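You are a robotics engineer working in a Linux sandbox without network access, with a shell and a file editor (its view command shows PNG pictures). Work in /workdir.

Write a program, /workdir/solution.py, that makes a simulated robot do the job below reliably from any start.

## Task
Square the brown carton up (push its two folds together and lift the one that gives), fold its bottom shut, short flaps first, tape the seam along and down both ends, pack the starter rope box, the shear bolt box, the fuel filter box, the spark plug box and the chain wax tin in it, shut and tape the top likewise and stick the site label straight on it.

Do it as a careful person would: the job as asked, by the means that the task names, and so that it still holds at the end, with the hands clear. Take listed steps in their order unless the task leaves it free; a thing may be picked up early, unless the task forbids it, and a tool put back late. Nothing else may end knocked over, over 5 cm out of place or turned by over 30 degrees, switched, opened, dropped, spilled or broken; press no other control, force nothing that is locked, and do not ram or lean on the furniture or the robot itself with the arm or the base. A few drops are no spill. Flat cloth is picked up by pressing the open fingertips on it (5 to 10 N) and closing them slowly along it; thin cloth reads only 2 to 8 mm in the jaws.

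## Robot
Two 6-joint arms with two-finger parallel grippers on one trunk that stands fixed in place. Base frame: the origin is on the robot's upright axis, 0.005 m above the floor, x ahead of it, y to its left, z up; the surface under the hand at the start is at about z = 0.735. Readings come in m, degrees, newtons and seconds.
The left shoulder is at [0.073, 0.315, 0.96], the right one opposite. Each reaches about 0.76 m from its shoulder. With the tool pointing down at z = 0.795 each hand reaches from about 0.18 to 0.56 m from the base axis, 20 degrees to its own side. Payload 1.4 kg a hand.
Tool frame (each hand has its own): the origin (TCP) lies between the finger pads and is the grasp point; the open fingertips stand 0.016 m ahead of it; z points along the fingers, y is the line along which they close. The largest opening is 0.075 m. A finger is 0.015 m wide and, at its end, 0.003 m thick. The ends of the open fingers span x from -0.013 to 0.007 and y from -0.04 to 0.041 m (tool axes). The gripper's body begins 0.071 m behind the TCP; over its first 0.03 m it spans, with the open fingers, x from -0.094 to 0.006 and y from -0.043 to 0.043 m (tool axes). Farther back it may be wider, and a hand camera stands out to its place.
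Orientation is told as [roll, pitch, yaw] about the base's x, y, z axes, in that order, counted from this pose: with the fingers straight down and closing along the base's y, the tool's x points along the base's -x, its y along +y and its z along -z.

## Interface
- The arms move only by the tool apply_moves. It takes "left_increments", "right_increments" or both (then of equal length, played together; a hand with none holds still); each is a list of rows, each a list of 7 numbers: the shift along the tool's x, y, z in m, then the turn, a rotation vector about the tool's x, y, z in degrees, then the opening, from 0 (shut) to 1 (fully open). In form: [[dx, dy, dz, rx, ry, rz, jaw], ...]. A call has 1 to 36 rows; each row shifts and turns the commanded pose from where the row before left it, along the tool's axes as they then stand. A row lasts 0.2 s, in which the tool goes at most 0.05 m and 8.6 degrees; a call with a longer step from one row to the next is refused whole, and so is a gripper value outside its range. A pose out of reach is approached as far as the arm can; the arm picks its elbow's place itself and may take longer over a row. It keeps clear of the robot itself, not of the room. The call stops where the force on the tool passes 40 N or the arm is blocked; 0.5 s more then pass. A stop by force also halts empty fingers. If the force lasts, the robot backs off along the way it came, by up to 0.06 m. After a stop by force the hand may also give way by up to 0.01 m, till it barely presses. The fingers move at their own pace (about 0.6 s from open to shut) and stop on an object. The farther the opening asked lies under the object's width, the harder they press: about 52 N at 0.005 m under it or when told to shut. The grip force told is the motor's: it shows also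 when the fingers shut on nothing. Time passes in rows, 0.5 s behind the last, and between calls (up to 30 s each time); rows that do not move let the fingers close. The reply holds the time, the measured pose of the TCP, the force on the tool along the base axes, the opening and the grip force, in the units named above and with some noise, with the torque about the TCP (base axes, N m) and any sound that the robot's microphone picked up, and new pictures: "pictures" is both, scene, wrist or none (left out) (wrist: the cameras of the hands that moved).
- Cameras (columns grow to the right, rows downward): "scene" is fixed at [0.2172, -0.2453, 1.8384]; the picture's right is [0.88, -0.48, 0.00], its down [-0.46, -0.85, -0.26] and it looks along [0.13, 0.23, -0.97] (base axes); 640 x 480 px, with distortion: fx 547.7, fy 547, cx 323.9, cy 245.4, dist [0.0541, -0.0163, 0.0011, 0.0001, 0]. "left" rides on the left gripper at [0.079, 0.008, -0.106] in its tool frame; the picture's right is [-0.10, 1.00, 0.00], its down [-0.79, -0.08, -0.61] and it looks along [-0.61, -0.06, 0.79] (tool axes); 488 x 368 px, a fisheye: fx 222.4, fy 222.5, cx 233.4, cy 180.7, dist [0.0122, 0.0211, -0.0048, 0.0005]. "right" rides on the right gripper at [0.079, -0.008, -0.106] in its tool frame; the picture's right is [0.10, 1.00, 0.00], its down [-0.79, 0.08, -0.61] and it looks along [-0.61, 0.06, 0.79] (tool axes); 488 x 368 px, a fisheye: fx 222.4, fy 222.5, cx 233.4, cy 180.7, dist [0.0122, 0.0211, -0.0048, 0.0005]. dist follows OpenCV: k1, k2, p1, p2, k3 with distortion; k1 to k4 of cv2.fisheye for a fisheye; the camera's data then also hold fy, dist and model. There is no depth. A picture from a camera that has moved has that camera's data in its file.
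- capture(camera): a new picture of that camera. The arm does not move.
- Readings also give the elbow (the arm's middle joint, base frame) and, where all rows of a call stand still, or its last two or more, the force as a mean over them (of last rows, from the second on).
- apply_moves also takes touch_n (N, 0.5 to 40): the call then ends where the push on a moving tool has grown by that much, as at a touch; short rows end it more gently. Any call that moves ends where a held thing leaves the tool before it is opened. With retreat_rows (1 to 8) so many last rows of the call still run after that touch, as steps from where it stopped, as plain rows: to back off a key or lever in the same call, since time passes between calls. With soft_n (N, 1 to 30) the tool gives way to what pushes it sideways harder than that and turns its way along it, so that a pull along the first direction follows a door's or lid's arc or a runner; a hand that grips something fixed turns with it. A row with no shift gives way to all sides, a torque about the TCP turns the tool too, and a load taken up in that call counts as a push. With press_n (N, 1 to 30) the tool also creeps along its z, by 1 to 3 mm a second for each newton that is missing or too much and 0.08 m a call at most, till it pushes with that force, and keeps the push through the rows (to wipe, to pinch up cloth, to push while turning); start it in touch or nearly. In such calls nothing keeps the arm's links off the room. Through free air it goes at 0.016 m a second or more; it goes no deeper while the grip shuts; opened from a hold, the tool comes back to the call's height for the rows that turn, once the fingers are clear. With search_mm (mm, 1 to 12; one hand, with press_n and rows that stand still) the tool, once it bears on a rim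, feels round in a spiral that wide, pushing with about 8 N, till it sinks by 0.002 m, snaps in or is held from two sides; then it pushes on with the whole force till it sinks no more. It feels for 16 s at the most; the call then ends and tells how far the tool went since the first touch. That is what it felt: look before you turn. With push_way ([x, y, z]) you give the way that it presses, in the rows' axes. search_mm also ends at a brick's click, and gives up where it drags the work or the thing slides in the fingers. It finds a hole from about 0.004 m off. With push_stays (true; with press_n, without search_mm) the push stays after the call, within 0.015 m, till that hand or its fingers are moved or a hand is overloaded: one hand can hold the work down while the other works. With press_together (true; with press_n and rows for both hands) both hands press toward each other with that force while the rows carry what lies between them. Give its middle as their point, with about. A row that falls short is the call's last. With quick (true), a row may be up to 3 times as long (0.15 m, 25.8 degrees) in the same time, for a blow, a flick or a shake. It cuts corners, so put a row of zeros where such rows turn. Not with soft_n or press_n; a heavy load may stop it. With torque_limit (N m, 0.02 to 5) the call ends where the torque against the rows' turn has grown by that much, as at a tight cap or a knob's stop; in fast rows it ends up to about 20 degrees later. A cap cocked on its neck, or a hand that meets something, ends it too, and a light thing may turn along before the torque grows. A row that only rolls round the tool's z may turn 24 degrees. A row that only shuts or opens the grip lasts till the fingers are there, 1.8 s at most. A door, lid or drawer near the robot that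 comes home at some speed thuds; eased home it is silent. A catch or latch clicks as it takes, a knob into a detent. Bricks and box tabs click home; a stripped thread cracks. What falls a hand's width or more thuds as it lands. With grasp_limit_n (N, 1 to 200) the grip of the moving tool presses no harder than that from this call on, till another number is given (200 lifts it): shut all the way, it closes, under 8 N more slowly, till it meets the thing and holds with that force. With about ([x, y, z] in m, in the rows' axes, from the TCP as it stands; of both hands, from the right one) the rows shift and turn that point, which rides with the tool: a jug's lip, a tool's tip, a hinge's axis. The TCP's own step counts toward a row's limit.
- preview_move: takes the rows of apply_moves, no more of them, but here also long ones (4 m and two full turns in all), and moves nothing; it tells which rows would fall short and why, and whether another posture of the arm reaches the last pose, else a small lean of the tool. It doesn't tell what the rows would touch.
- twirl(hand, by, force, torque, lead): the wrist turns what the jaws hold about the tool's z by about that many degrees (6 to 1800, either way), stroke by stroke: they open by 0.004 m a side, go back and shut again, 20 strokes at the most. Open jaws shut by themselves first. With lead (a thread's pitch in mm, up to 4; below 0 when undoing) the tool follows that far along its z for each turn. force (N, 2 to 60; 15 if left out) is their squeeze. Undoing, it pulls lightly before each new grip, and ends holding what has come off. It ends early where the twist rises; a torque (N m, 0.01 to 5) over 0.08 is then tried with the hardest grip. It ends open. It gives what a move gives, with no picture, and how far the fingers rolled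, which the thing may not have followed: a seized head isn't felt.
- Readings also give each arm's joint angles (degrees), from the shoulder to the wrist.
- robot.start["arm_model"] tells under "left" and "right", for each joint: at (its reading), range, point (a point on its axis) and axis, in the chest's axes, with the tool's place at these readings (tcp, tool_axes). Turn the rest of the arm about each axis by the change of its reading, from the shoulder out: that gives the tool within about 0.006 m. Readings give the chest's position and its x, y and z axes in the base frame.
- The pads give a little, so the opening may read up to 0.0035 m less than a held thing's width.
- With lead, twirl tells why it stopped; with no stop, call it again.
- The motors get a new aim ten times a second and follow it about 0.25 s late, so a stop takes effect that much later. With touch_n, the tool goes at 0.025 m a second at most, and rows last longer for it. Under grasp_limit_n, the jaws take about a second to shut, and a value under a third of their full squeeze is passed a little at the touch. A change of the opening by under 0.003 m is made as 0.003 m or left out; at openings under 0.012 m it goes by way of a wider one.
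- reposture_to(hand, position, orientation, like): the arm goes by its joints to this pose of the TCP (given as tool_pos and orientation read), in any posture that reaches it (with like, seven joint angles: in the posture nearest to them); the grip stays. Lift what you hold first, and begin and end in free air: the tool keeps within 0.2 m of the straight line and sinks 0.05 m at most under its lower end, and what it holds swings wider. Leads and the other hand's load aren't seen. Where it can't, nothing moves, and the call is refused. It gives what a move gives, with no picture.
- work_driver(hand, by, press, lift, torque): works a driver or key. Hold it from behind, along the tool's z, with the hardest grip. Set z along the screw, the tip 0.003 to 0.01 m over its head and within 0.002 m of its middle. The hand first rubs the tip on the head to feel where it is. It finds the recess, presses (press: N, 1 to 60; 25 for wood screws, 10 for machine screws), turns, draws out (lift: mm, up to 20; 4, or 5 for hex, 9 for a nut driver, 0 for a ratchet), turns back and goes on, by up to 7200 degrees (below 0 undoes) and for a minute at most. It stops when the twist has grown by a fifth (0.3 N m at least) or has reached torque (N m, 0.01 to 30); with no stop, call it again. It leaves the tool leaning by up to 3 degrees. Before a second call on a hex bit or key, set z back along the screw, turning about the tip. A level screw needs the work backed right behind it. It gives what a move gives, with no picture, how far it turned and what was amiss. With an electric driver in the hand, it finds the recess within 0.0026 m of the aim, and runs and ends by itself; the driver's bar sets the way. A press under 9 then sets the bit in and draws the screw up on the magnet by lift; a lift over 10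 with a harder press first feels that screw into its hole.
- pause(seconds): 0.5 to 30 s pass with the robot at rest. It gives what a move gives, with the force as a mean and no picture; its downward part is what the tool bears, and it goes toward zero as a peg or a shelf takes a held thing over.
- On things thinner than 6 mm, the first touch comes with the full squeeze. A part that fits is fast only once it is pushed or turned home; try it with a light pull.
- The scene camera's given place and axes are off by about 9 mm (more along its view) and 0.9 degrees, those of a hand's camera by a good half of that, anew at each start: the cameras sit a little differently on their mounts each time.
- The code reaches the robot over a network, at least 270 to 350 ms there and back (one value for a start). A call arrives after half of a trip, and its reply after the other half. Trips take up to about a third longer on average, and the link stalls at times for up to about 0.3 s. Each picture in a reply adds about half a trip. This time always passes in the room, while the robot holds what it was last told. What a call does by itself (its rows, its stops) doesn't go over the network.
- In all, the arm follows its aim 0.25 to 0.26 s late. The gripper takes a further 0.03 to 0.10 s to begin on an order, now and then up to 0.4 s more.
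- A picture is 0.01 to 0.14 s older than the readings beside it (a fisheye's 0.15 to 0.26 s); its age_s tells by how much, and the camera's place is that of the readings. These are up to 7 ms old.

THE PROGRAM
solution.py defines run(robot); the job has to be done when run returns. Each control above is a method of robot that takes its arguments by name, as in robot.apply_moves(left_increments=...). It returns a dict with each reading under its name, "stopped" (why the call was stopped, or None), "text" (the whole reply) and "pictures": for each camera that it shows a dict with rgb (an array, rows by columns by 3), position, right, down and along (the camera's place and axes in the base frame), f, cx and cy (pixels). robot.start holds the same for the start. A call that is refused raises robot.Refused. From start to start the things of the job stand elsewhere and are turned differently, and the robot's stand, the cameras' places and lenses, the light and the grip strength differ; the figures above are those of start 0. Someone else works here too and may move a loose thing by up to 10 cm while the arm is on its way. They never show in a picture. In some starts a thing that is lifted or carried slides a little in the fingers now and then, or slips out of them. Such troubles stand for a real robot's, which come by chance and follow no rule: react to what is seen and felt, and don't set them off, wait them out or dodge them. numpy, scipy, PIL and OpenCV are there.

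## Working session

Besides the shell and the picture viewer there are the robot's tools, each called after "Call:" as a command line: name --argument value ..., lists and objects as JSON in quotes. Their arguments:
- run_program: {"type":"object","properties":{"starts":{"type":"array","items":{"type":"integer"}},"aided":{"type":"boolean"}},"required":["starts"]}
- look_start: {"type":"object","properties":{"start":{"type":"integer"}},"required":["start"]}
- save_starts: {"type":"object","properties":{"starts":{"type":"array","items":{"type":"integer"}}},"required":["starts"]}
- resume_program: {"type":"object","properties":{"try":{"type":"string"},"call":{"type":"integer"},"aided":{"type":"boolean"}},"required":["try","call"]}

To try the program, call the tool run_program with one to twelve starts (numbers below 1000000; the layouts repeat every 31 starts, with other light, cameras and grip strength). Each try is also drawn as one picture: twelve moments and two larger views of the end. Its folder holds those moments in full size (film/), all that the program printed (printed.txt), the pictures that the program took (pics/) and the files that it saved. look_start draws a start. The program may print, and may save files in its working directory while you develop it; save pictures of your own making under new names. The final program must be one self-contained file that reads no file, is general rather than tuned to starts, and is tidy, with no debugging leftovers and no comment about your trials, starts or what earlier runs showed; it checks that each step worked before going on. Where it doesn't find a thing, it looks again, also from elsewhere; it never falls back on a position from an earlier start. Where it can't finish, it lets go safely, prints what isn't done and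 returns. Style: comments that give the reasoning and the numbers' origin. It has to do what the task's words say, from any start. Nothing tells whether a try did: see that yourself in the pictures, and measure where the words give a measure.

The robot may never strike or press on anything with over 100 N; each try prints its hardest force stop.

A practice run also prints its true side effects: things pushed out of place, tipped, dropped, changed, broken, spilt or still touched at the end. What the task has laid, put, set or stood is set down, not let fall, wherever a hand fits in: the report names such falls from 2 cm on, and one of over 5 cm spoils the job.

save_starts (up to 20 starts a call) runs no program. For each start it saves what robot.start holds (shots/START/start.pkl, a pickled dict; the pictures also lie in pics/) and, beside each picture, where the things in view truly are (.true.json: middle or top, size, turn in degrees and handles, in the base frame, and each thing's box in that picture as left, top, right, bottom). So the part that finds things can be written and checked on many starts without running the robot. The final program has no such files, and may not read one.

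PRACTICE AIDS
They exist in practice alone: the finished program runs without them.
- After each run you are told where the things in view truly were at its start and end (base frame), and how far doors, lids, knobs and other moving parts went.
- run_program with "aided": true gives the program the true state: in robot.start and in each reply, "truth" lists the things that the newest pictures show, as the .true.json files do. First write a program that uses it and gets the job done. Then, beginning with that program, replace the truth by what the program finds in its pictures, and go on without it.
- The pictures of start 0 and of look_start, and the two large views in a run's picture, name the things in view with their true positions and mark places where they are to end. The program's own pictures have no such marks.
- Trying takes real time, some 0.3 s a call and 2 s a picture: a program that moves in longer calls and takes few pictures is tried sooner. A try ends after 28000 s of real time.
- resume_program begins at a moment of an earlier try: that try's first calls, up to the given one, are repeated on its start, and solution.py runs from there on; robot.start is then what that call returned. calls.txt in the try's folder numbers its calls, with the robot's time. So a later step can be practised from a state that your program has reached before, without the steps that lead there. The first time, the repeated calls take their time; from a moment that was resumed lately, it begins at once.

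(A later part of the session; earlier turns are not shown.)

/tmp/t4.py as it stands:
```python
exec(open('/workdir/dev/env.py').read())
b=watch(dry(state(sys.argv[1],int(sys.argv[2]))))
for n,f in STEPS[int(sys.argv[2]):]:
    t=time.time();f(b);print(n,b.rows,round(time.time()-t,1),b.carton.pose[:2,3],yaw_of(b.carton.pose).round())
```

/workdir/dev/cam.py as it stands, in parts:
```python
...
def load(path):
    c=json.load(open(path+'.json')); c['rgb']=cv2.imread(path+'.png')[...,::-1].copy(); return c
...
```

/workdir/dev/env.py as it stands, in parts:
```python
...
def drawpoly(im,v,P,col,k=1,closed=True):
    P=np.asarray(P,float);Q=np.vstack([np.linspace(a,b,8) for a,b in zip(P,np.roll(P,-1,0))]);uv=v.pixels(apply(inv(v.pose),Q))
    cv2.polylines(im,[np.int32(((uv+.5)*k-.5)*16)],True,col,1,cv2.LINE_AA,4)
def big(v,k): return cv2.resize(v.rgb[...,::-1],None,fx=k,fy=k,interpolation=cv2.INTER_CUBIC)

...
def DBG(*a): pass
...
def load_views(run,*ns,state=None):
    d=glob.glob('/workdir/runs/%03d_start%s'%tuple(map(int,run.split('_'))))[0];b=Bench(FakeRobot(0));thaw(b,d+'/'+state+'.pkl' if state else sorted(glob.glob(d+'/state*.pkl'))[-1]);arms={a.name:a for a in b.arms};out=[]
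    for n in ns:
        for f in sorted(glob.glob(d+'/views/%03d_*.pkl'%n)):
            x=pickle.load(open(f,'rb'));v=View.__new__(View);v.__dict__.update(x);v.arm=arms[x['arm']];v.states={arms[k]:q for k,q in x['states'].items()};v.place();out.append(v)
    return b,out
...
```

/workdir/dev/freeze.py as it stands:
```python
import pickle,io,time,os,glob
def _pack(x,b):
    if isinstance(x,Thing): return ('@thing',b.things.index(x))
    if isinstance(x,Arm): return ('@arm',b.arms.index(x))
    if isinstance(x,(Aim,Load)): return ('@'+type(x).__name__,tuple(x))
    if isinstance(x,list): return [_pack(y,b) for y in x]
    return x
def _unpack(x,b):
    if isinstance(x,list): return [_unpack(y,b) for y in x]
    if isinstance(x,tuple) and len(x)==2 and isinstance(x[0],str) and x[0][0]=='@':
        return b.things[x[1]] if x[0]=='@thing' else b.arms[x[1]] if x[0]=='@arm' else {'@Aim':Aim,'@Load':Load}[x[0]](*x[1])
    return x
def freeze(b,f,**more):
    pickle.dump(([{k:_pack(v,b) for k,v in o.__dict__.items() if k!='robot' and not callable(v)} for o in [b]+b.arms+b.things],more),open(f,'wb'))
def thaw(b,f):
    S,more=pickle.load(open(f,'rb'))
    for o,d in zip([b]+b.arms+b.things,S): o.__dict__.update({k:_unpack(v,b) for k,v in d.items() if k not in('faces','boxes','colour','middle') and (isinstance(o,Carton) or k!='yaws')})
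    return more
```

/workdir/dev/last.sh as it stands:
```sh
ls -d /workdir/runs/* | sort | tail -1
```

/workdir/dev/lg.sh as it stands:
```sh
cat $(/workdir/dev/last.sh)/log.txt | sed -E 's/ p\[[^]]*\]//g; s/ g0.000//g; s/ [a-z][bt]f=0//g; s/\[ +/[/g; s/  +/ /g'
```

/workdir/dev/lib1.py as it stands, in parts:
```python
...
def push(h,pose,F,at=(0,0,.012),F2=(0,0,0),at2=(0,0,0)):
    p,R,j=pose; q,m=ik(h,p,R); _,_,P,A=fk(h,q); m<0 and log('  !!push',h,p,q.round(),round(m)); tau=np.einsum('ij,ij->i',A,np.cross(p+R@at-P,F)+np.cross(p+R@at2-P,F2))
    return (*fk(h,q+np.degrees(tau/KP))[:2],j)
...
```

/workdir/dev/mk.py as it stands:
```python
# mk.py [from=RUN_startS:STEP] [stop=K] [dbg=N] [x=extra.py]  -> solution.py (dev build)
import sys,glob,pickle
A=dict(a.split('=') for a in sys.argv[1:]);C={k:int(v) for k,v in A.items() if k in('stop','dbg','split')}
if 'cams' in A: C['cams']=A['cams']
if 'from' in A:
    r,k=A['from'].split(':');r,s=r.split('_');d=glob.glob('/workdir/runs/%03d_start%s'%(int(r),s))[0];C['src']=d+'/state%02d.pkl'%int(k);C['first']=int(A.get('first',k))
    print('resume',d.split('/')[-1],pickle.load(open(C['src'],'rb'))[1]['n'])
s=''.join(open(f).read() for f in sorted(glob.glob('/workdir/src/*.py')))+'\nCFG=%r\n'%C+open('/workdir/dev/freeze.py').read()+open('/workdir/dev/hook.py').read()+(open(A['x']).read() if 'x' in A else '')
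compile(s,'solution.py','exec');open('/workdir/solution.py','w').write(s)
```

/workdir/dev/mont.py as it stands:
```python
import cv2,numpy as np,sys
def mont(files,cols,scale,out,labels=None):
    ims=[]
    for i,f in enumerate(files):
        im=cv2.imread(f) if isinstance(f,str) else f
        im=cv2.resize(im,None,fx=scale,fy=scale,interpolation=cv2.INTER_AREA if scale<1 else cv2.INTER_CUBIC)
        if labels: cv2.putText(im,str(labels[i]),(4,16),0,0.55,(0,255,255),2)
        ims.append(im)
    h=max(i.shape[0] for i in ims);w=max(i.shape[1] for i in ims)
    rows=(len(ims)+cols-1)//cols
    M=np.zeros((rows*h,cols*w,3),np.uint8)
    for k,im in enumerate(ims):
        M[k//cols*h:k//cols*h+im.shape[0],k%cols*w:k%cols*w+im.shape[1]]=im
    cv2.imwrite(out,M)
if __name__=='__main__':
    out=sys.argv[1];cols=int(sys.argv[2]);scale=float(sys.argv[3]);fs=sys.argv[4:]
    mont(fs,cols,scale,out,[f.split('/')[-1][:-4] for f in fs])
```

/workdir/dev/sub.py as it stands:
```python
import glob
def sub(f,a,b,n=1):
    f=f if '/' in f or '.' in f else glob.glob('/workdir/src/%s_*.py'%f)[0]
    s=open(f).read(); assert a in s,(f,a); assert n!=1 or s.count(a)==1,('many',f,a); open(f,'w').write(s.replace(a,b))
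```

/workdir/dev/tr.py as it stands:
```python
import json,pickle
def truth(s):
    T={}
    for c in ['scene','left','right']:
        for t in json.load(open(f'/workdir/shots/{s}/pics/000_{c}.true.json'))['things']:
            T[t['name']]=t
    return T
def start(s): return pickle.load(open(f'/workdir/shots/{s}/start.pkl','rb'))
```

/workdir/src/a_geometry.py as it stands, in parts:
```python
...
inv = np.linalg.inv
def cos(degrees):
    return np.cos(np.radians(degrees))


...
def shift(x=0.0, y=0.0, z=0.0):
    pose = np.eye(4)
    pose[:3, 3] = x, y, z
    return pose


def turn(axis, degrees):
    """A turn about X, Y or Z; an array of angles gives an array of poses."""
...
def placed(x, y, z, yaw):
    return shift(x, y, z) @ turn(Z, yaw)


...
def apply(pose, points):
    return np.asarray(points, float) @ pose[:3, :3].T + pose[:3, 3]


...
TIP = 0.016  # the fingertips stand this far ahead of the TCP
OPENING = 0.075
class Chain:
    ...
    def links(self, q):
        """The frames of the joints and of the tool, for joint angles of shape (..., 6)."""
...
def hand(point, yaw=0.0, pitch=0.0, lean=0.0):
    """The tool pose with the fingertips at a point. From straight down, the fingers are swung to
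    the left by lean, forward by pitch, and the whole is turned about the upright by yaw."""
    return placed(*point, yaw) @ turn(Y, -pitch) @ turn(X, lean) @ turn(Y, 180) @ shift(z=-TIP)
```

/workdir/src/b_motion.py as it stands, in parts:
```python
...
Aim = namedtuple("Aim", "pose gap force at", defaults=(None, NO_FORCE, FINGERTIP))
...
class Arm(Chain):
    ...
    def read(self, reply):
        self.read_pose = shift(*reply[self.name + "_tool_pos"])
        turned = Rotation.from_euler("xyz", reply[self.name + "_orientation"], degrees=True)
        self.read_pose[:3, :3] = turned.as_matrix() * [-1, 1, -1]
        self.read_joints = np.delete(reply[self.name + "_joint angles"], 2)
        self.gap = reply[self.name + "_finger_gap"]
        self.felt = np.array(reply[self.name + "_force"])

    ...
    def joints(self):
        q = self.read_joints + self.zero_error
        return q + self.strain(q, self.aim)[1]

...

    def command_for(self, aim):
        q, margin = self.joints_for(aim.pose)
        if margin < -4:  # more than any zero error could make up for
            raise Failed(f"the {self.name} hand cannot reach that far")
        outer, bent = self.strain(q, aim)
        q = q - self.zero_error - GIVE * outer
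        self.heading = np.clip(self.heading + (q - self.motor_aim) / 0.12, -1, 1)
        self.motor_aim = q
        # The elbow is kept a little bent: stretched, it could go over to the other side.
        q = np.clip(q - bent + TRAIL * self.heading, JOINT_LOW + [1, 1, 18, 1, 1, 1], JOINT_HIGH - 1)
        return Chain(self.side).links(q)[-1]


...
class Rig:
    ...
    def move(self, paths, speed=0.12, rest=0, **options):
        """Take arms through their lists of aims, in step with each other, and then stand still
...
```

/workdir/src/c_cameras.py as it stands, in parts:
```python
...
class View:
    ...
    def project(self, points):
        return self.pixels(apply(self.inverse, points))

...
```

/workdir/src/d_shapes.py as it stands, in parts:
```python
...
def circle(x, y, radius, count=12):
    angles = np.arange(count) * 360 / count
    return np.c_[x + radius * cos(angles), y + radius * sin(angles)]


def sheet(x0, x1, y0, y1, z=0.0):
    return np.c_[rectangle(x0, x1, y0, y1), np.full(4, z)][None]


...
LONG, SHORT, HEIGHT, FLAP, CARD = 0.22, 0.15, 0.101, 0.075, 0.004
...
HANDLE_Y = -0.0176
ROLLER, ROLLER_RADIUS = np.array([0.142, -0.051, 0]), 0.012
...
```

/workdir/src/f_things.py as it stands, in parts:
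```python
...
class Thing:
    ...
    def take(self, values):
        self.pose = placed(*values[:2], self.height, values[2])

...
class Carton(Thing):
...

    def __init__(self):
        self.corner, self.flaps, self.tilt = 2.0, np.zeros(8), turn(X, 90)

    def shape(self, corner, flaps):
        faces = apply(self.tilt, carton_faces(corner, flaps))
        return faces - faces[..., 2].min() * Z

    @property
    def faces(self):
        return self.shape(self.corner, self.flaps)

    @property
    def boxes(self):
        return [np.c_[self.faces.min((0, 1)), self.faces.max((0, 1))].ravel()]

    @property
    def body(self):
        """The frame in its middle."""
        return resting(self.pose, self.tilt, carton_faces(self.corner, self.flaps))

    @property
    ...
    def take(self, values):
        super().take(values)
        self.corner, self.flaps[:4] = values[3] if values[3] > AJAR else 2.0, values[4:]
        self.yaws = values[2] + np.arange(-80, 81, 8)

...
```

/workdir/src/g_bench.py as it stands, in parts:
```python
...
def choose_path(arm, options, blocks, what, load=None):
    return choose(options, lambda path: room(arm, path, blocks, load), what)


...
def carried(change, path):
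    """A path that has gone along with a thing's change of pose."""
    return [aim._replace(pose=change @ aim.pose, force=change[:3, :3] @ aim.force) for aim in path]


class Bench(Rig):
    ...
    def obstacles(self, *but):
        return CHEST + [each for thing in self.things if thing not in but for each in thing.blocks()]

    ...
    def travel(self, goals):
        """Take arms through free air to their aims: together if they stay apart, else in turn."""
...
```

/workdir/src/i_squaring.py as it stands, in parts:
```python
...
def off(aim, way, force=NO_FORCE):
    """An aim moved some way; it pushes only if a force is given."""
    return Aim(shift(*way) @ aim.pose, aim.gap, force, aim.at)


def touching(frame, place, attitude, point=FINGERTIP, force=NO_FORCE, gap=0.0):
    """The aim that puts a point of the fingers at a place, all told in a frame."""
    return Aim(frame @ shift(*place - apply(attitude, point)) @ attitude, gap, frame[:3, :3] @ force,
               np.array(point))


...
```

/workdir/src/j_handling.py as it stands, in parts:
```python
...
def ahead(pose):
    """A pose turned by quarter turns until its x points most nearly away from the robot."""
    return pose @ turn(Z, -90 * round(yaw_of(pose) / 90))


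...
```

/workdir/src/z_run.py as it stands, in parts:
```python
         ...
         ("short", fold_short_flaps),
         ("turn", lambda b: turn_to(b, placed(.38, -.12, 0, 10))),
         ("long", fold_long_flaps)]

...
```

```bash
cd /workdir; cat src/e_sight.py
```

```text
# ---------------------------------------------------------------- finding things in pictures

# Colours with the table taken as neutral grey of brightness 1: the hue and how far it may be off,
# the least and greatest saturation, and the least brightness.
COLOURS = {"card": (31, 7, 0.25, 0.6, 0.35), "tape": (29, 9, 0.55, 1, 0.35),
           "blue": (220, 20, 0.22, 1, 0.6), "red": (0, 11, 0.28, 1, 0.5),
           "green": (124, 30, 0.22, 1, 0.4), "yellow": (47, 8, 0.36, 1, 0.6),
           "orange": (20, 7, 0.36, 1, 0.6), "gun": (14, 24, 0.45, 1, 0.45),
           "white": (0, 360, -1, 0.16, 1.3), "table": (0, 360, -1, 0.09, 0.62)}


def ramp(value, width):
    return np.clip(value / width, -1, 1)


def sample(image, pixels):
    """An image's values at pixels of any shape; zero outside."""
    grid = np.float32(pixels).reshape(len(pixels), -1, 2)
    values = cv2.remap(image, grid, None, cv2.INTER_LINEAR)
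    return values.reshape(pixels.shape[:-1] + image.shape[2:])


def rims(faces, count=6):
    """Points round each face, close enough together for a fisheye's bent lines."""
    shares = (np.arange(count) / count)[:, None]
    points = faces[:, :, None] + (np.roll(faces, -1, 1) - faces)[:, :, None] * shares
    return points.reshape(len(faces), -1, 3)


def silhouette(view, faces):
    mask = np.zeros(view.rgb.shape[:2], np.uint8)
    points = apply(view.inverse, rims(faces))
    for outline in view.pixels(points[points[..., 2].max(1) > 0]):
        cv2.fillPoly(mask, [np.int32(outline * 16)], 1, shift=4)
    return mask


def unhidden(view):
    """1 where a picture shows the room, 0 where it shows the robot or the lens's rim."""
    rows, columns = view.rgb.shape[:2]
    hidden = np.uint8(norm(np.dstack(np.meshgrid(range(columns), range(rows))) - view.centre)
                      > 1.08 * view.focal[0])
    for arm, (_, gap) in view.states.items():
        frames = arm.links(view.joints(arm))
        wedge = np.array([[a[i - 1], a[i], b[i], b[i - 1]] for a, b in zip(FINGER, FINGER[1:])
                          for i in range(4)]) + gap / 2 * Y
        hidden |= silhouette(view, apply(frames[-1], np.vstack([wedge, wedge * [1, -1, 1], PALM])))
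        balls = moved(view.inverse, body_balls(frames))
        for ball in balls[(balls[:, 3] > 0.01) & (balls[:, 2] > balls[:, 3])]:
            size = view.focal[0] * np.arcsin(ball[3] / norm(ball[:3]))
            cv2.circle(hidden, np.int32(view.pixels(ball[:3])).tolist(), int(size), 1, -1)
    return 1 - cv2.dilate(hidden, np.ones((9, 9)))


def balance(views):
    """Learn the table's colour in one camera: the bluish grey among all that is seen at its height."""
    ground = np.mgrid[0.3:0.62:0.01, -0.45:0.45:0.01, 0:1].reshape(3, -1).T
    shown = np.vstack([sample(view.rgb * unhidden(view)[..., None], view.project(ground))
                       for view in views]).astype(float)
    shown = shown[shown.min(1) > 50]
    warmth = (shown[:, 0] - shown[:, 2]) / shown.sum(1)
    low, high = np.percentile(warmth, [8, 40])
    return np.median(shown[(warmth > low) & (warmth < high)], axis=0)


def evidence(view, colour):
    """For each pixel: 1 if it has the colour, -1 if not, 0 if that can't be told."""
    if not view.maps:
        view.maps["hsv"] = cv2.cvtColor(np.float32(view.rgb / view.arm.grey), cv2.COLOR_RGB2HSV)
        view.maps["unhidden"] = unhidden(view)
    if colour not in view.maps:
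        hue, saturation, value = np.moveaxis(view.maps["hsv"], -1, 0)
        middle, off, least, most, bright = COLOURS[colour]
        found = np.min([ramp(off - np.abs(wrap(hue - middle)), 3), ramp(value - bright, 0.15),
                        ramp(saturation - least, 0.1)], axis=0)
        pale = ramp(most + 0.04 * (most == 1) - saturation, 0.04)
        # What is too deep a brown for card may be tape on it as well as the roll beside it.
        found = np.minimum(found, np.maximum(pale, 0) if colour == "card" else pale)
        # Closing wipes out print and slits.
        found = cv2.morphologyEx(np.float32(found), cv2.MORPH_CLOSE, np.ones((5, 5)))
        view.maps[colour] = found * view.maps["unhidden"]
    return view.maps[colour]


CELL = 0.005
GROUND = np.dstack(np.mgrid[0.05:0.95:CELL, -0.85:0.85:CELL])


def from_above(views, colour, height):
    """What the views say of a colour on a level plane; only what lies in it shows alike in all."""
    plane = np.dstack([GROUND, np.full(GROUND.shape[:2], height)])
    said = np.array([sample(evidence(view, colour), view.project(plane))
                     / norm(plane - view.pose[:3, 3]) ** 2 for view in views])
    return np.float32(said.sum(0) / (np.abs(said).sum(0) + 0.3))


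def likely_places(plan, faces, yaws):
    """(score, x, y, yaw) for each yaw, best first: where the faces, seen from above, lie on the
    colour and have none of it round them."""
    reach = int(norm(faces[..., :2]).max() / CELL) + 4
    places = []
    for yaw in yaws:
        inside = np.zeros((2 * reach + 1,) * 2, np.float32)
        for face in apply(turn(Z, yaw), faces):
            cv2.fillPoly(inside, [np.int32((face[:, 1::-1] / CELL + reach) * 16)], 1, shift=4)
        around = cv2.dilate(inside, np.ones((7, 7))) - inside
        score = cv2.filter2D(plan, -1, inside / inside.sum() - around / around.sum(),
                             borderType=cv2.BORDER_CONSTANT) / 2
        places.append((score.max(), *GROUND.reshape(-1, 2)[score.argmax()], yaw))
    return sorted(places, reverse=True)


def outline_misses(view, colour, faces, reach):
    """Along a model's outline: which of its rim points show, their outward normals and lengths in
    the picture, and how far out (in pixels; nan if nowhere near) the colour ends there."""
    ends = view.project(rims(faces, 12))
    middles = ends[:, 1::2].reshape(-1, 2)
    along = (np.roll(ends[:, ::2], -1, 1) - ends[:, ::2]).reshape(-1, 2)
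    normals = unit(along[:, ::-1] * [1, -1])
    mask, found = np.float32(silhouette(view, faces)), evidence(view, colour)
    sides = sample(mask, middles - 1.5 * normals) - sample(mask, middles + 1.5 * normals)
    shows = np.flatnonzero((np.abs(sides) > 0.6) & (sample(view.maps["unhidden"], middles) > 0))
    if not len(shows):
        return shows, np.zeros((0, 2)), np.zeros(0), np.zeros(0)
    normals = normals[shows] * np.sign(sides[shows, None])
    steps = np.arange(-reach - 3, reach + 3.1, 0.5)
    profile = sample(found, middles[shows, None] + steps[:, None] * normals[:, None])
    runs = cv2.blur(profile, (5, 1))
    inner, outer = runs[:, 3:-9], -runs[:, 9:-3]
    edge = (inner + outer) * (np.minimum(inner, outer) > 0.25)
    best = (edge * (1 - 0.25 * (steps[6:-6] / max(reach, 8)) ** 2)).argmax(1)
    misses = np.where(edge.max(1) > 0, steps[6:-6][best], np.nan)
    return shows, normals, np.minimum(norm(along[shows]), 25), misses


Fit = namedtuple("Fit", "values match shown doubt")
# How far from the outline, in pixels, the edges are sought in each round of a fit.
FROM_AFAR = (30, 25, 20, 14, 10, 7, 5, 4, 3, 3)


def fit(views, model, values, doubt, reaches=FROM_AFAR[3:]):
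    """Adjust a model's values until its outlines lie on the colours' edges in all the views.

    model(values) gives {colour: faces}. match is the share of the outline that lies within two
    pixels of an edge, shown the outline's length in pixels, doubt what is left of the first doubt.
    """
    first, doubt = np.array(values, float), np.array(doubt, float)
    values = first.copy()
    for reach in reaches:
        parts = model(values)
        varied = [model(values + change) for change in np.diag(doubt * 1e-3)]
        normal, slope = np.eye(len(values)), (first - values) / doubt
        matched = shown = 0.0
        for colour, faces in parts.items():
            points = np.array([rims(each[colour], 12)[:, 1::2].reshape(-1, 3)
                               for each in [parts] + varied])
            for view in views:
                shows, normals, lengths, misses = outline_misses(view, colour, faces, max(reach, 6))
                pixels = view.project(points[:, shows])
                effect = ((pixels[1:] - pixels[0]) * normals).sum(-1) / 1e-3
                # About every 20 pixels of outline count as one measurement good to a pixel; close
                # by, where a pixel is under 1.5 mm, that is the unit instead.
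                size = np.maximum(0.0015 * view.focal[0] / norm(points[0, shows] - view.pose[:3, 3]), 1)
                lengths = lengths / size
                weights = np.nan_to_num(lengths / 20 / (size ** 2 + (2.5 * misses / reach) ** 2))
                normal += effect * weights @ effect.T
                slope += effect @ (weights * np.nan_to_num(misses))
                matched += lengths[np.abs(misses) <= 2 * size].sum()
                shown += lengths.sum()
        values += np.linalg.solve(normal, slope) * doubt
    return Fit(values, matched / max(shown, 1), shown, np.sqrt(np.diag(inv(normal))) * doubt)
```

```bash
cd /workdir; cat > src/k_taping.py <<'E'


# ---------------------------------------------------------------- taping

GUN_WEIGHT, GUN_CENTRE = 4.3, (0.015, -0.005, 0)
TAB = 0.048  # the leaflet shows the tape about this far down each end


def gun_grasps(gun):
    """Across the handle, just behind the roll. Any more pitch would put the camera on the handle."""
    for pitch in (34, 28, 20, 10, 0):
        pose = gun.pose @ hand([-0.04 - 0.0012 * max(25 - pitch, 0), HANDLE_Y, -0.015], 0, pitch)
        yield (34 - pitch) / 3000, [Aim(shift(z=height) @ pose, 0.05) for height in (0.1, 0.05, 0)]


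def stroke_paths(top, seat):
    """The roller's way up the far wall, along the seam and down the near wall, where the gun is
    tilted until the blade bites. The gun's slant from the upright has to keep its side plate off
    the far edge, and its blade and roll off the near one."""
    wall, level = LONG / 2 + CARD + ROLLER_RADIUS, CARD + ROLLER_RADIUS
    for far, near, skew in itertools.product((17, 21), (48, 42), (0, 6, 12)):
        def at(x, z, slant, push=(0, 0), yaw=0.0):
            attitude = turn(Z, yaw) @ turn(X, 90) @ turn(Z, slant - 90) @ inv(seat)
            return touching(top, [x, 0, z], attitude, apply(seat, ROLLER), [push[0], 0, push[1]], None)
        yield (far - 17) / 2000 + (48 - near) / 3000 + skew / 2000, [
            at(wall + 0.01, 0.07, far + 8), at(wall + 0.02, 0, far + 3, yaw=-skew),
            at(wall + 0.02, -TAB, far + 3, yaw=-skew), at(wall, -TAB, far, yaw=-skew),
            at(wall, -TAB, far, (-4, 0), -skew), at(wall, -0.005, far + 4, (-4, 0)),
            at(wall - 0.004, 0.01, far + 6, (-3, -3)), at(wall - 0.018, level, far + 8, (0, -7)),
            at(0.045, level, 33, (0, -12)),
            at(-0.085, level, near, (0, -12)),
            at(0.018 - wall, level, near, (0, -7)), at(0.004 - wall, 0.01, near, (3, -3), skew / 2),
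            at(-wall, -0.005, near, (4, 0), skew / 2), at(-wall, -TAB, near, (4, 0), skew / 2),
            at(-wall, -TAB, 34, (5, 0)), at(-wall - 0.005, -TAB - 0.005, 20, (5, 0)),
            at(-wall - 0.005, -TAB - 0.005, 20), at(-wall - 0.03, -TAB, 20), at(-wall - 0.03, 0.05, 25)]


def shutting_paths(top):
    """The open fingers land on both long flaps and close as they press them down."""
    for yaw, pitch in itertools.product((-40, -30, -50), (40, 32, 48)):
        def at(angle, force, height=0.0):
            y, z = apply(turn(X, angle), [0, CARD, 0.06])[1:]
            gap = min((SHORT + 2 * y - 0.003) / cos(yaw), OPENING)
            return touching(top, [-0.02, 0, z + height], hand(0 * Z, yaw, pitch), [0.006, 0, TIP], -force * Z, gap)
        yield (abs(yaw + 40) + abs(pitch - 40)) / 5000, [
            at(48, 0, 0.05), at(48, 0), *(at(angle, (angle - 48) / 3) for angle in range(55, 91, 7)), at(90, 17)]


def steadying_paths(top):
    """A fingertip bears on the taped part of the left flap."""
    for yaw, pitch in itertools.product((-75, -60, -90, -45), (38, 48, 28)):
        def at(height, force=0):
            return touching(top, [0.04, 0.045, CARD + height], hand(0 * Z, yaw, pitch), [0.006, 0, TIP], -force * Z)
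        yield (abs(yaw + 75) + abs(pitch - 38)) / 5000, [off(at(0.05), 0.05 * top[:3, 1]), at(0.02), at(0), at(0, 12)]


def take_gun(bench):
    arm, gun = bench.right, bench.gun
    take(bench, arm, gun, lambda: choose_path(arm, gun_grasps(gun), bench.obstacles(gun), "take the tape gun"),
         0.022, 200, GUN_WEIGHT, GUN_CENTRE)


def tape_seam(bench):
    left, right = bench.arms
    top, blocks = ahead(bench.carton.top), bench.obstacles(bench.carton)
    stroke = choose_path(right, stroke_paths(top, right.load.seat), blocks, "tape the seam")
    shut = choose_path(left, shutting_paths(top), blocks, "hold the flaps shut")
    steady = choose_path(left, steadying_paths(top), blocks, "hold the carton")
    bench.travel({left: shut[0], right: stroke[0]})
    DBG('hover')
    bench.move({left: shut}, speed=0.05)
    DBG('shut')
    bench.move({right: stroke[:9]}, speed=0.05)
    bench.move({left: [off(shut[-1], 0 * Z), off(shut[-1], 0.03 * Z), off(shut[-1], 0.05 * Z + 0.1 * top[:3, 1]), steady[0]]})
    bench.move({right: stroke[9:10]}, speed=0.05)
    bench.move({left: steady}, speed=0.06)
    DBG('steady')
    bench.move({right: stroke[10:]}, speed=0.04)
    bench.move({left: steady[::-1]})
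    DBG('done')
E
cat > /tmp/e.py <<'E'
exec(open('/workdir/dev/sub.py').read())
sub('z','placed(.38, -.12, 0, 10)','placed(.435, -.11, 0, 4)')
sub('z','''fold_long_flaps)]''','''fold_long_flaps),
         ("gun", take_gun),
         ("tape", tape_seam)]''')
E
python3 /tmp/e.py; python3 /tmp/t4.py 67_20 5
```

```text
turn 84 0.3 [ 0.435 -0.11 ] -176.0
   arms apart [222 142 102  82  61  41  22  11  11  13  15  11  11  14  11  68 202]
long 160 0.2 [ 0.435 -0.11 ] -176.0
gun 205 0.1 [ 0.435 -0.11 ] -176.0
   arms apart [16 40 44 49 54 59 65 69 69]
   arms apart [ 69  57  54  42  42  35  33  20 -11]
   arms apart [-11 -17  15  30]
   arms apart [56 23 28 28]
tape 440 0.6 [ 0.435 -0.11 ] -176.0
```

```bash
cd /workdir; cat > /tmp/e.py <<'E'
exec(open('/workdir/dev/sub.py').read())
sub('k','at(0.045, level, 33, (0, -12))','at(0.06, level, 22, (0, -12))')
sub('k','[-0.02, 0, z + height]','[-0.04, 0, z + height]')
sub('k','at(wall - 0.018, level, far + 8, (0, -7))','at(wall - 0.018, level, far + 5, (0, -7))')
E
python3 /tmp/e.py; python3 /tmp/t4.py 67_20 5 | tail -5;python3 dev/mk.py from=67_20:5 stop=8
```

```text
gun 205 0.1 [ 0.435 -0.11 ] -176.0
   arms apart [86 75 72 61 61 52 52 43 13]
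   arms apart [13 11 50 27]
   arms apart [56 23 28 28]
tape 440 0.6 [ 0.435 -0.11 ] -176.0
resume 067_start20 77
```

Call:
resume_program --try "067_start20" --call 77 --aided true

```text
start 20: the program ran to its end; ended at 247 s after 17 calls; force stops 0; side effects: sp gun is still touched; picture: runs/069_start20/film.png
truly, at the start (base frame, m): brown carton middle [0.407, -0.016, 0.738], turned -91.0 degrees; starter rope box middle [0.445, 0.27, 0.748], turned 92.0 degrees; brown carton inside top [0.363, -0.015, 0.815], turned -91.0 degrees; shear bolt box middle [0.314, 0.344, 0.751], turned -160.0 degrees; fuel filter box middle [0.381, 0.162, 0.755], turned -12.0 degrees; spark plug box middle [0.392, 0.389, 0.749], turned 100.0 degrees; chain wax tin middle [0.289, -0.526, 0.754], turned -5.0 degrees; site label middle [0.517, 0.196, 0.811], turned -91.0 degrees; brown carton back bottom flap middle [0.315, -0.164, 0.747], turned to 0.0 degrees (shut 90.0, open 0.0); brown carton front bottom flap middle [0.319, -0.014, 0.738], turned to 0.0 degrees (shut 90.0, open 0.0); brown carton back wall middle [0.404, -0.166, 0.747], turned to 178.0 degrees (shut 90.0, open 0.0); brown carton left bottom flap middle [0.323, 0.021, 0.744], turned to 0.0 degrees (shut 90.0, open 0.0); brown carton left wall middle [0.408, 0.019, 0.744], turned to 2.0 degrees (shut 90.0, open 0.0); brown carton back top flap middle [0.493, -0.168, 0.747], turned to 0.0 degrees (shut 90.0, open 0.0); brown carton front top flap middle [0.496, -0.018, 0.738], turned to 0.0 degrees (shut 90.0, open 0.0); brown carton left top flap middle [0.493, 0.017, 0.744], turned to 0.0 degrees (shut 90.0, open 0.0)
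truly, at the end (base frame, m): brown carton middle [0.432, -0.027, 0.863], turned -176.0 degrees; starter rope box middle [0.445, 0.27, 0.748], turned 92.0 degrees; shear bolt box middle [0.314, 0.344, 0.751], turned -160.0 degrees; fuel filter box middle [0.496, 0.388, 0.755], turned 12.0 degrees; spark plug box middle [0.392, 0.389, 0.749], turned 100.0 degrees; chain wax tin middle [0.289, -0.526, 0.754], turned -5.0 degrees; site label middle [0.517, 0.196, 0.811], turned -91.0 degrees; red tape gun middle [0.426, -0.384, 0.817], turned 4.0 degrees; brown carton front bottom flap middle [0.434, -0.054, 0.94], turned to 44.7 degrees (shut 90.0, open 0.0); brown carton right bottom flap middle [0.361, -0.111, 0.906], turned to 94.9 degrees (shut 90.0, open 0.0); brown carton back bottom flap middle [0.435, -0.154, 0.94], turned to 44.8 degrees (shut 90.0, open 0.0); brown carton right wall middle [0.323, -0.112, 0.863], turned to 87.4 degrees (shut 90.0, open 0.0); brown carton front top flap middle [0.432, -0.028, 0.774], turned to 0.9 degrees (shut 90.0, open 0.0); brown carton back top flap middle [0.437, -0.181, 0.774], turned to -0.1 degrees (shut 90.0, open 0.0); brown carton back wall middle [0.437, -0.181, 0.863], turned to 92.6 degrees (shut 90.0, open 0.0); brown carton right top flap middle [0.323, -0.112, 0.778], turned to -0.0 degrees (shut 90.0, open 0.0)
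truly, parts that move: brown carton back bottom flap turns from 90 (shut) to 0 (open) degrees: 0 at the start, 0 to 44.8 on the way, 44.8 at the end; brown carton front bottom flap turns from 90 (shut) to 0 (open) degrees: 0 at the start, -0.4 to 44.7 on the way, 44.7 at the end; brown carton back wall turns from 90 (shut) to 0 (open) degrees: 178 at the start, 89.8 to 178 on the way, 92.6 at the end; brown carton left bottom flap turns from 90 (shut) to 0 (open) degrees: 0 at the start, 0 to 170.4 on the way, 95.9 at the end; brown carton left wall turns from 90 (shut) to 0 (open) degrees: 2 at the start, 2 to 90.2 on the way, 87.4 at the end; brown carton back top flap turns from 90 (shut) to 0 (open) degrees: 0 at the start, -0.1 to 0.5 on the way, -0.1 at the end; brown carton front top flap turns from 90 (shut) to 0 (open) degrees: 0 at the start, 0 to 0.9 on the way, 0.9 at the end; brown carton left top flap turns from 90 (shut) to 0 (open) degrees: 0 at the start, 0 to 0 on the way, 0 at the end
```

```bash
cd /workdir; sh dev/lg.sh | head -50
```

```text
== 5 turn #77 t=0
 fit #80 carton [0.373 -0.099] [-94 89 3 90 0 94] m0.63 598 d[-2 -1 0] lbf=96 lw=88 rbf=95 brown=[0.302, -0.091] -94
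gap right 0.0027
 fit #84 carton [0.427 -0.104] [-176 87 1 97 0 101] m0.73 1464 d[-6 7 0] lbf=95 lw=87 rbf=94 brown=[0.43, -0.029] -176
== 6 long #84 t=217
 fit #86 carton [0.428 -0.105] [-176 88 1 97 1 101] m0.83 1449 d[1 -1 0] lbf=95 rbf=94 brown=[0.43, -0.029] -176
 fit #89 carton [0.431 -0.104] [-176 87 45 97 47 101] m0.87 1304 d[3 2 0] bbf=44 fbf=44 lbf=95 rbf=94 brown=[0.432, -0.027] -176
== 7 gun #89 t=235
 fit #91 tape gun [0.419 -0.384] [6] m0.81 693 d[0 0 0] 
== END #94 t=247
```

```bash
cd /workdir; python3 dev/mk.py from=69_20:8 split=2 dbg=2
```

```text
resume 069_start20 94
```

Call:
resume_program --try "069_start20" --call 94 --aided true

```text
start 20: the program ran to its end; ended at 347 s after 49 calls; force stops 0; side effects: sp carton right is still touched; sp gun is still touched; picture: runs/070_start20/film.png
truly, at the start (base frame, m): brown carton middle [0.407, -0.016, 0.738], turned -91.0 degrees; starter rope box middle [0.445, 0.27, 0.748], turned 92.0 degrees; brown carton inside top [0.363, -0.015, 0.815], turned -91.0 degrees; shear bolt box middle [0.314, 0.344, 0.751], turned -160.0 degrees; fuel filter box middle [0.381, 0.162, 0.755], turned -12.0 degrees; spark plug box middle [0.392, 0.389, 0.749], turned 100.0 degrees; chain wax tin middle [0.289, -0.526, 0.754], turned -5.0 degrees; site label middle [0.517, 0.196, 0.811], turned -91.0 degrees; brown carton back bottom flap middle [0.315, -0.164, 0.747], turned to 0.0 degrees (shut 90.0, open 0.0); brown carton front bottom flap middle [0.319, -0.014, 0.738], turned to 0.0 degrees (shut 90.0, open 0.0); brown carton back wall middle [0.404, -0.166, 0.747], turned to 178.0 degrees (shut 90.0, open 0.0); brown carton left bottom flap middle [0.323, 0.021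, 0.744], turned to 0.0 degrees (shut 90.0, open 0.0); brown carton left wall middle [0.408, 0.019, 0.744], turned to 2.0 degrees (shut 90.0, open 0.0); brown carton back top flap middle [0.493, -0.168, 0.747], turned to 0.0 degrees (shut 90.0, open 0.0); brown carton front top flap middle [0.496, -0.018, 0.738], turned to 0.0 degrees (shut 90.0, open 0.0); brown carton left top flap middle [0.493, 0.017, 0.744], turned to 0.0 degrees (shut 90.0, open 0.0)
truly, at the end (base frame, m): brown carton middle [0.253, 0.034, 0.921], turned -177.0 degrees; starter rope box middle [0.445, 0.27, 0.748], turned 92.0 degrees; shear bolt box middle [0.314, 0.344, 0.751], turned -160.0 degrees; fuel filter box middle [0.496, 0.388, 0.755], turned 12.0 degrees; spark plug box middle [0.392, 0.389, 0.749], turned 100.0 degrees; chain wax tin middle [0.289, -0.526, 0.754], turned -5.0 degrees; site label middle [0.517, 0.196, 0.811], turned -91.0 degrees; red tape gun middle [0.298, -0.118, 1.139], turned 2.0 degrees; brown carton left top flap middle [0.39, -0.043, 0.922], turned to 1.4 degrees (shut 90.0, open 0.0); brown carton left wall middle [0.34, -0.039, 0.99], turned to 87.4 degrees (shut 90.0, open 0.0); brown carton left bottom flap middle [0.284, -0.036, 1.002], turned to 95.6 degrees (shut 90.0, open 0.0); brown carton back bottom flap middle [0.204, -0.085, 0.983], turned to 53.2 degrees (shut 90.0, open 0.0); brown carton front top flap middle [0.306, 0.029, 0.85], turned to 0.4 degrees (shut 90.0, open 0.0); brown carton front bottom flap middle [0.208, 0.009, 0.983], turned to 49.3 degrees (shut 90.0, open 0.0); brown carton back top flap middle [0.301, -0.123, 0.855], turned to 1.2 degrees (shut 90.0, open 0.0); brown carton back wall middle [0.248, -0.12, 0.926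], turned to 92.6 degrees (shut 90.0, open 0.0)
truly, parts that move: brown carton back bottom flap turns from 90 (shut) to 0 (open) degrees: 0 at the start, 0 to 90.5 on the way, 53.2 at the end; brown carton front bottom flap turns from 90 (shut) to 0 (open) degrees: 0 at the start, -0.4 to 90.5 on the way, 49.3 at the end; brown carton back wall turns from 90 (shut) to 0 (open) degrees: 178 at the start, 87.6 to 178 on the way, 92.6 at the end; brown carton left bottom flap turns from 90 (shut) to 0 (open) degrees: 0 at the start, 0 to 96.1 on the way, 95.6 at the end; brown carton left wall turns from 90 (shut) to 0 (open) degrees: 2 at the start, 2 to 92 on the way, 87.4 at the end; brown carton back top flap turns from 90 (shut) to 0 (open) degrees: 0 at the start, -0.1 to 1.2 on the way, 1.2 at the end; brown carton front top flap turns from 90 (shut) to 0 (open) degrees: 0 at the start, -0.7 to 0.9 on the way, 0.4 at the end; brown carton left top flap turns from 90 (shut) to 0 (open) degrees: 0 at the start, 0 to 1.7 on the way, 1.4 at the end
```

```bash
cd /workdir; sh dev/lg.sh | head -50
```

```text
== 8 tape #94 t=0
 > hover #97 t=258 |l e[-1 0 3] 0d F[-1 3 -2] g75 |r e[-1 0 0] 0d F[-4 -1 -5] g21 bbf=44 fbf=44 lbf=95 rbf=94 brown=[0.432, -0.027] -176
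 > 2/9 #99 t=262 |l e[-1 -1 5] 0d F[2 -3 3] g75 |r e[-1 0 0] 0d F[-2 0 -6] g21 bbf=45 fbf=45 lbf=95 rbf=94 brown=[0.432, -0.027] -176
 > 4/9 #101 t=265 |l e[-4 1 -4] 1d F[1 -1 5] g60 |r e[-1 0 0] 0d F[-4 0 -6] g21 bbf=62 fbf=61 lbf=95 rbf=94 brown=[0.43, -0.028] -177
 > 6/9 #103 t=268 |l e[-6 2 -11] 2d F[1 1 6] g42 |r e[-1 0 0] 0d F[-3 0 -6] g21 bbf=84 fbf=84 lbf=95 rbf=94 brown=[0.426, -0.029] -178
 > 8/9 #105 t=271 |l e[-7 2 -4] 2d F[0 0 14] g34 |r e[-1 0 0] 0d F[-2 0 -6] g21 bbf=90 fbf=90 lbf=95 rbf=94 brown=[0.424, -0.029] -178
 > 9/9 #107 t=273 |l e[-8 2 -4] 2d F[0 0 19] g34 |r e[-1 0 0] 0d F[-3 0 -6] g21 bbf=90 fbf=90 lbf=95 rbf=94 brown=[0.424, -0.029] -178
 > shut #108 t=275 |l e[-8 2 -4] 2d F[0 0 19] g34 |r e[-1 0 0] 0d F[-3 0 -6] g21 bbf=90 fbf=90 lbf=95 rbf=94 brown=[0.424, -0.029] -178
 > 2/9 #110 t=279 |l e[-8 2 -4] 2d F[1 -1 19] g34 |r e[-5 0 -4] 1d F[-3 1 -4] g21 bbf=90 fbf=90 lbf=95 rbf=94 brown=[0.424, -0.029] -178
 > 4/9 #112 t=283 |l e[-8 2 -4] 2d F[0 0 19] g34 |r e[0 1 -4] 1d F[5 1 -3] g21 bbf=90 fbf=90 lbf=95 rbf=94 brown=[0.424, -0.029] -178
 !! #113 {'heard': 'rip'} |l e[-8 2 -4] 2d F[0 0 18] g34 |r e[-4 1 -6] 1d F[4 1 -6] g21
 > 6/9 #114 t=287 |l e[-8 2 -4] 2d F[-1 0 19] g34 |r e[-4 2 -6] 1d F[4 0 -6] g21 bbf=90 fbf=90 lbf=95 rbf=94 brown=[0.424, -0.029] -178
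 > 8/9 #116 t=290 |l e[-8 2 -4] 2d F[0 0 19] g34 |r e[15 -24 -37] 6d F[8 0 -2] g21 bbf=90 fbf=90 lbf=95 rbf=94 brown=[0.424, -0.029] -178
 > 9/9 #118 t=293 |l e[-11 -2 -4] 2d F[-1 -1 19] g34 |r e[52 -42 -35] 11d F[10 2 0] g21 bbf=90 fbf=90 lbf=95 rbf=94 brown=[0.422, -0.037] 179
 !! #119 {'heard': 'snap'} |l e[-8 -5 2] 1d F[-3 4 -3] g34 |r e[-32 -51 -63] 15d F[4 -1 -2] g21
 > 2/4 #120 t=298 |l e[-7 -4 3] 1d F[0 2 -2] g34 |r e[-34 -51 -63] 15d F[3 -1 -2] g21 bbf=53 fbf=56 lbf=95 rbf=94 brown=[0.343, -0.042] 178
 > 4/4 #122 t=303 |l e[-2 0 1] 0d F[-3 1 -1] g0 |r e[-44 -52 -64] 16d F[2 -1 -4] g21 bbf=53 fbf=49 lbf=95 lw=87 rbf=94 brown=[0.331, 0.01] -179
 > 2/4 #125 t=312 |l e[-3 0 2] 0d F[-4 3 -1] g0 |r e[49 -45 2] 12d F[12 -1 6] g21 bbf=70 fbf=49 lbf=95 lw=89 brown=[0.288, 0.008] 170
 > 4/4 #127 t=316 |l e[-39 36 -65] 15d F[-1 1 1] g0 |r e[49 -45 1] 12d F[12 -1 6] g21 bbf=70 fbf=49 lbf=95 lw=90 brown=[0.288, 0.008] 170
 > steady #128 t=317 |l e[-39 36 -65] 15d F[-1 1 1] g0 |r e[49 -45 1] 12d F[12 0 6] g21 bbf=70 fbf=49 lbf=95 lw=90 brown=[0.288, 0.008] 170
 > 2/9 #130 t=321 |l e[-39 37 -65] 15d F[-2 2 0] g0 |r e[65 -20 48] 14d F[5 0 2] g22 bbf=61 lbf=95 lw=92 brown=[0.273, 0.018] 175
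 > 4/9 #132 t=325 |l e[-35 42 -66] 16d F[-1 1 0] g0 |r e[84 -2 105] 23d F[5 0 4] g21 bbf=71 fbf=49 lbf=95 lw=88 brown=[0.276, 0.023] 178
 > 6/9 #134 t=329 |l e[-37 39 -65] 15d F[-2 2 0] g0 |r e[97 -13 38] 19d F[1 1 -4] g21 bbf=54 fbf=49 lbf=95 lw=87 brown=[0.272, 0.034] -177
 > 8/9 #136 t=333 |l e[-37 39 -65] 15d F[-1 2 0] g0 |r e[110 -12 54] 21d F[10 -2 2] g21 bbf=53 fbf=49 lbf=95 lw=87 brown=[0.269, 0.034] -178
 > 9/9 #138 t=338 |l e[-37 39 -65] 15d F[-2 1 0] g0 |r e[64 -7 31] 14d F[4 0 -4] g21 bbf=53 fbf=49 lbf=95 lw=87 brown=[0.253, 0.034] -177
 > 2/4 #140 t=342 |l e[-2 -1 -1] 0d F[-1 1 -1] g0 |r e[64 -7 31] 14d F[4 1 -4] g21 bbf=53 fbf=49 lbf=95 lw=87 brown=[0.253, 0.034] -177
 > 4/4 #142 t=345 |l e[-1 -1 -1] 0d F[2 -2 1] g0 |r e[64 -7 31] 14d F[4 0 -3] g21 bbf=53 fbf=49 lbf=95 lw=87 brown=[0.253, 0.034] -177
 > done #143 t=347 |l e[-1 -1 -1] 0d F[3 -2 1] g0 |r e[64 -7 31] 14d F[4 1 -3] g21 bbf=53 fbf=49 lbf=95 lw=87 brown=[0.253, 0.034] -177
== END #143 t=347
```

```bash
cd /workdir; cat > dev/ov.py <<'E'
# ov.py RUN_start state n1,n2,.. [l|r] [size] [zoomwidth px]: overlay of gun/carton model, centred on the roller
import sys;exec(open('/workdir/dev/env.py').read())
a=sys.argv;b,V=load_views(a[1],*map(int,a[3].split(',')),state='state'+a[2] if a[2]!='f' else 'fail');c=a[4] if len(a)>4 else 'l';S=int(a[5]) if len(a)>5 else 380;W=int(a[6]) if len(a)>6 else 240
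ims=[];lab=[]
for v in V:
    if v.arm.name[0] not in c: continue
    k=S/W;im=big(v,k);P=b.carton.top[:3,3]
    if b.right.load.seat is not None:
        g=b.right.links(v.joints(b.right))[-1]@b.right.load.seat;P=apply(g,ROLLER*.7)
        for z in(-.025,.025):
            for cx,cy,r in ((*ROLLER[:2],.012),(.039,.0075,.054)): drawpoly(im,v,apply(g,np.c_[circle(cx,cy,r,24),np.full(24,z)]),(255,255,0),k)
    if len(a)<=7: drawpoly(im,v,apply(b.carton.top,sheet(-.114,.114,-.079,.079,0)[0]),(255,0,255),k)
    u=np.clip(v.project(P),W/2,np.maximum(np.array([488,368])-W/2,W/2))*k
    ims.append(cv2.getRectSubPix(im,(S,S),tuple(map(float,u)))[::-1,::-1].copy());lab.append('%d%s'%(v.n,v.arm.name[0]))
mont(ims,min(len(ims),1560//S),1,'/workdir/v/a.png',lab)
E
python3 dev/ov.py 70_20 08 97,108,110,112,114,116,118,122 l 380 300
```

```text
Traceback (most recent call last):
  File "/workdir/dev/ov.py", line 3, in <module>
    a=sys.argv;b,V=load_views(a[1],*map(int,a[3].split(',')),state='state'+a[2] if a[2]!='f' else 'fail');c=a[4] if len(a)>4 else 'l';S=int(a[5]) if len(a)>5 else 380;W=int(a[6]) if len(a)>6 else 240
                   ~~~~~~~~~~^^^^^^^^^^^^^^^^^^^^^^^^^^^^^^^^^^^^^^^^^^^^^^^^^^^^^^^^^^^^^^^^^^^^^^^^^^^^
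  File "<string>", line 70, in load_views
KeyError: 'arm'
```

```bash
cd /workdir; sed -i "s#'/views/%03d_\*.pkl'%n#'/views/%03d_[lr]*.pkl'%n#" dev/env.py; python3 dev/ov.py 70_20 08 97,108,110,112,114,116,118,122 l 380 300 && echo ok
```

```text
ok
```

View /workdir/v/a.png

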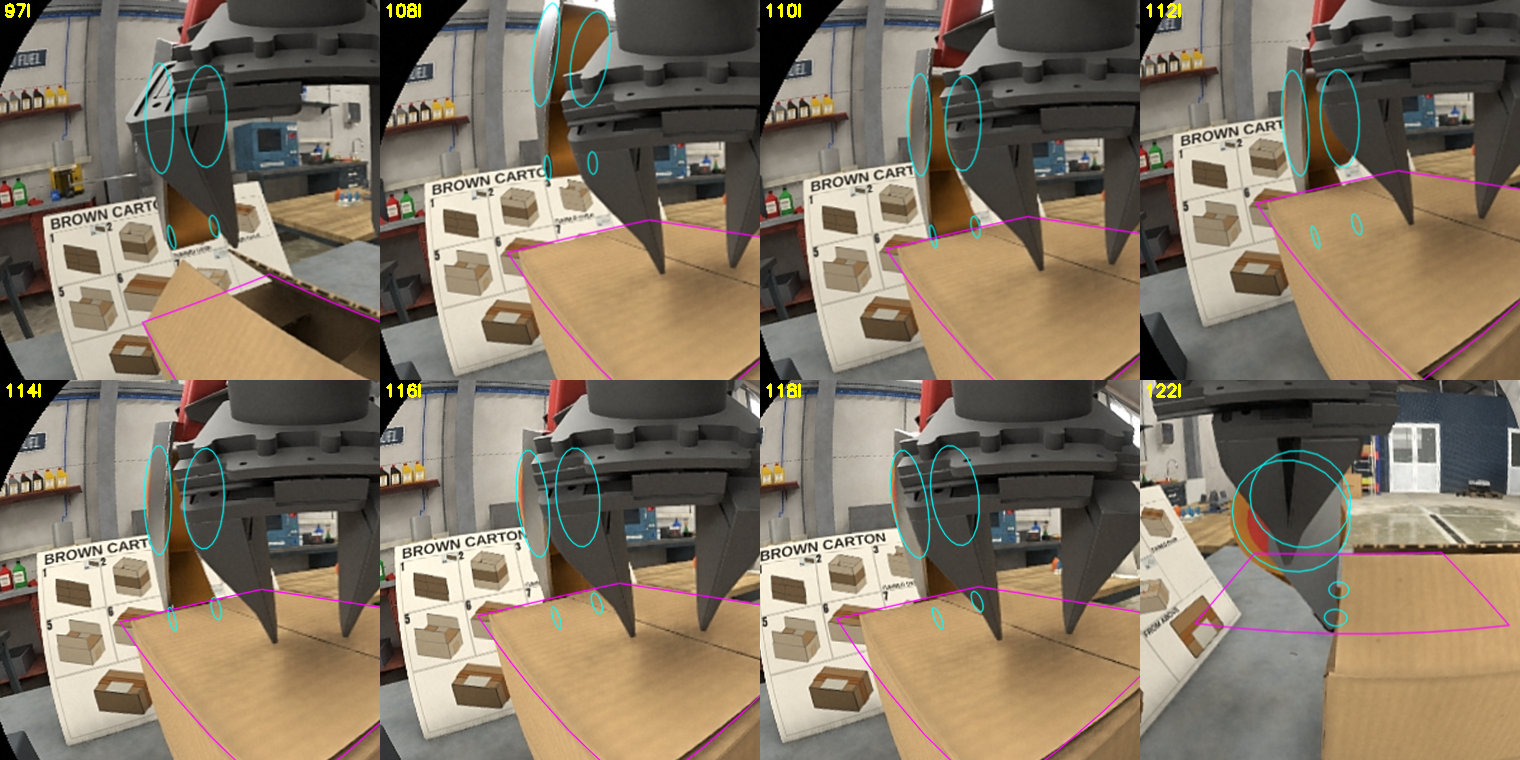

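```bash
cd /workdir; cat > /tmp/e.py <<'E'
exec(open('/workdir/dev/sub.py').read())
sub('b','''    def command_for(self, aim):''','''    @property
    def miss(self):
        """How far the point that it works with is from its aim."""
        return apply(self.pose, self.aim.at) - apply(self.aim.pose, self.aim.at)

    def command_for(self, aim):''')
s=open('src/k_taping.py').read()
a=s.index('        yield (far - 17)');b=s.index('def shutting_paths')
s=s[:a]+'''        yield (far - 17) / 2000 + (48 - near) / 3000 + skew / 2000, [
            at(wall + 0.01, 0.07, far + 8), at(wall + 0.02, 0, far + 3, yaw=-skew),
            at(wall + 0.02, -TAB, far + 3, yaw=-skew), at(wall, -TAB, far, yaw=-skew),
            at(wall, -TAB, far, (-4, 0), -skew), at(wall, -0.005, far + 4, (-3, 0)),
            at(wall, 0.008, far + 5), at(wall, level + 0.01, far + 5), at(0.098, level + 0.01, far + 5),
            at(0.096, level, far + 5), *[at(0.096, level, far + 5, (0, -4))] * 2,
            at(0.06, level, 22, (0, -10)),
            at(-0.085, level, near, (0, -10)),
            at(-0.1, level, near, (0, -3)), at(-0.11, level, near), at(-wall - 0.01, level, near, yaw=skew / 2),
            at(-wall - 0.008, -0.008, near, yaw=skew / 2),
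            at(-wall, -0.01, near, (3, 0), skew / 2), at(-wall, -TAB, near, (4, 0), skew / 2),
            at(-wall, -TAB, 34, (5, 0)), at(-wall - 0.005, -TAB - 0.005, 20, (5, 0)),
            at(-wall - 0.005, -TAB - 0.005, 20), at(-wall - 0.03, -TAB, 20), at(-wall - 0.03, 0.05, 25)]


'''+s[b:]
a=s.index("    bench.move({right: stroke[:9]}")
s=s[:a]+'''    stroke = carried(shift(*left.miss[:2]), stroke)
    bench.move({right: stroke[:12]}, speed=0.05)
    stroke = carried(shift(z=right.miss[2]), stroke)
    bench.move({right: stroke[12:13]}, speed=0.05)
    DBG('start')
    bench.move({left: [off(shut[-1], 0 * Z), off(shut[-1], 0.03 * Z), off(shut[-1], 0.05 * Z + 0.1 * top[:3, 1]), steady[0]]})
    bench.move({right: stroke[13:14]}, speed=0.05)
    DBG('along')
    bench.move({left: steady}, speed=0.06)
    bench.move({right: stroke[14:]}, speed=0.04)
    bench.move({left: steady[::-1]})
'''
open('src/k_taping.py','w').write(s)
sub('k','''[-0.04, 0, z + height]''','''[-0.04, 0, z + height - 0.003]''')
sub('k','''(angle - 48) / 3)''','''(angle - 48) / 4)''')
sub('k','''CARD + height], hand''','''CARD + height - 0.003], hand''')
E
python3 /tmp/e.py; python3 dev/mk.py from=69_20:8 split=2 dbg=2 cams=wrist
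```

```text
resume 069_start20 94
```

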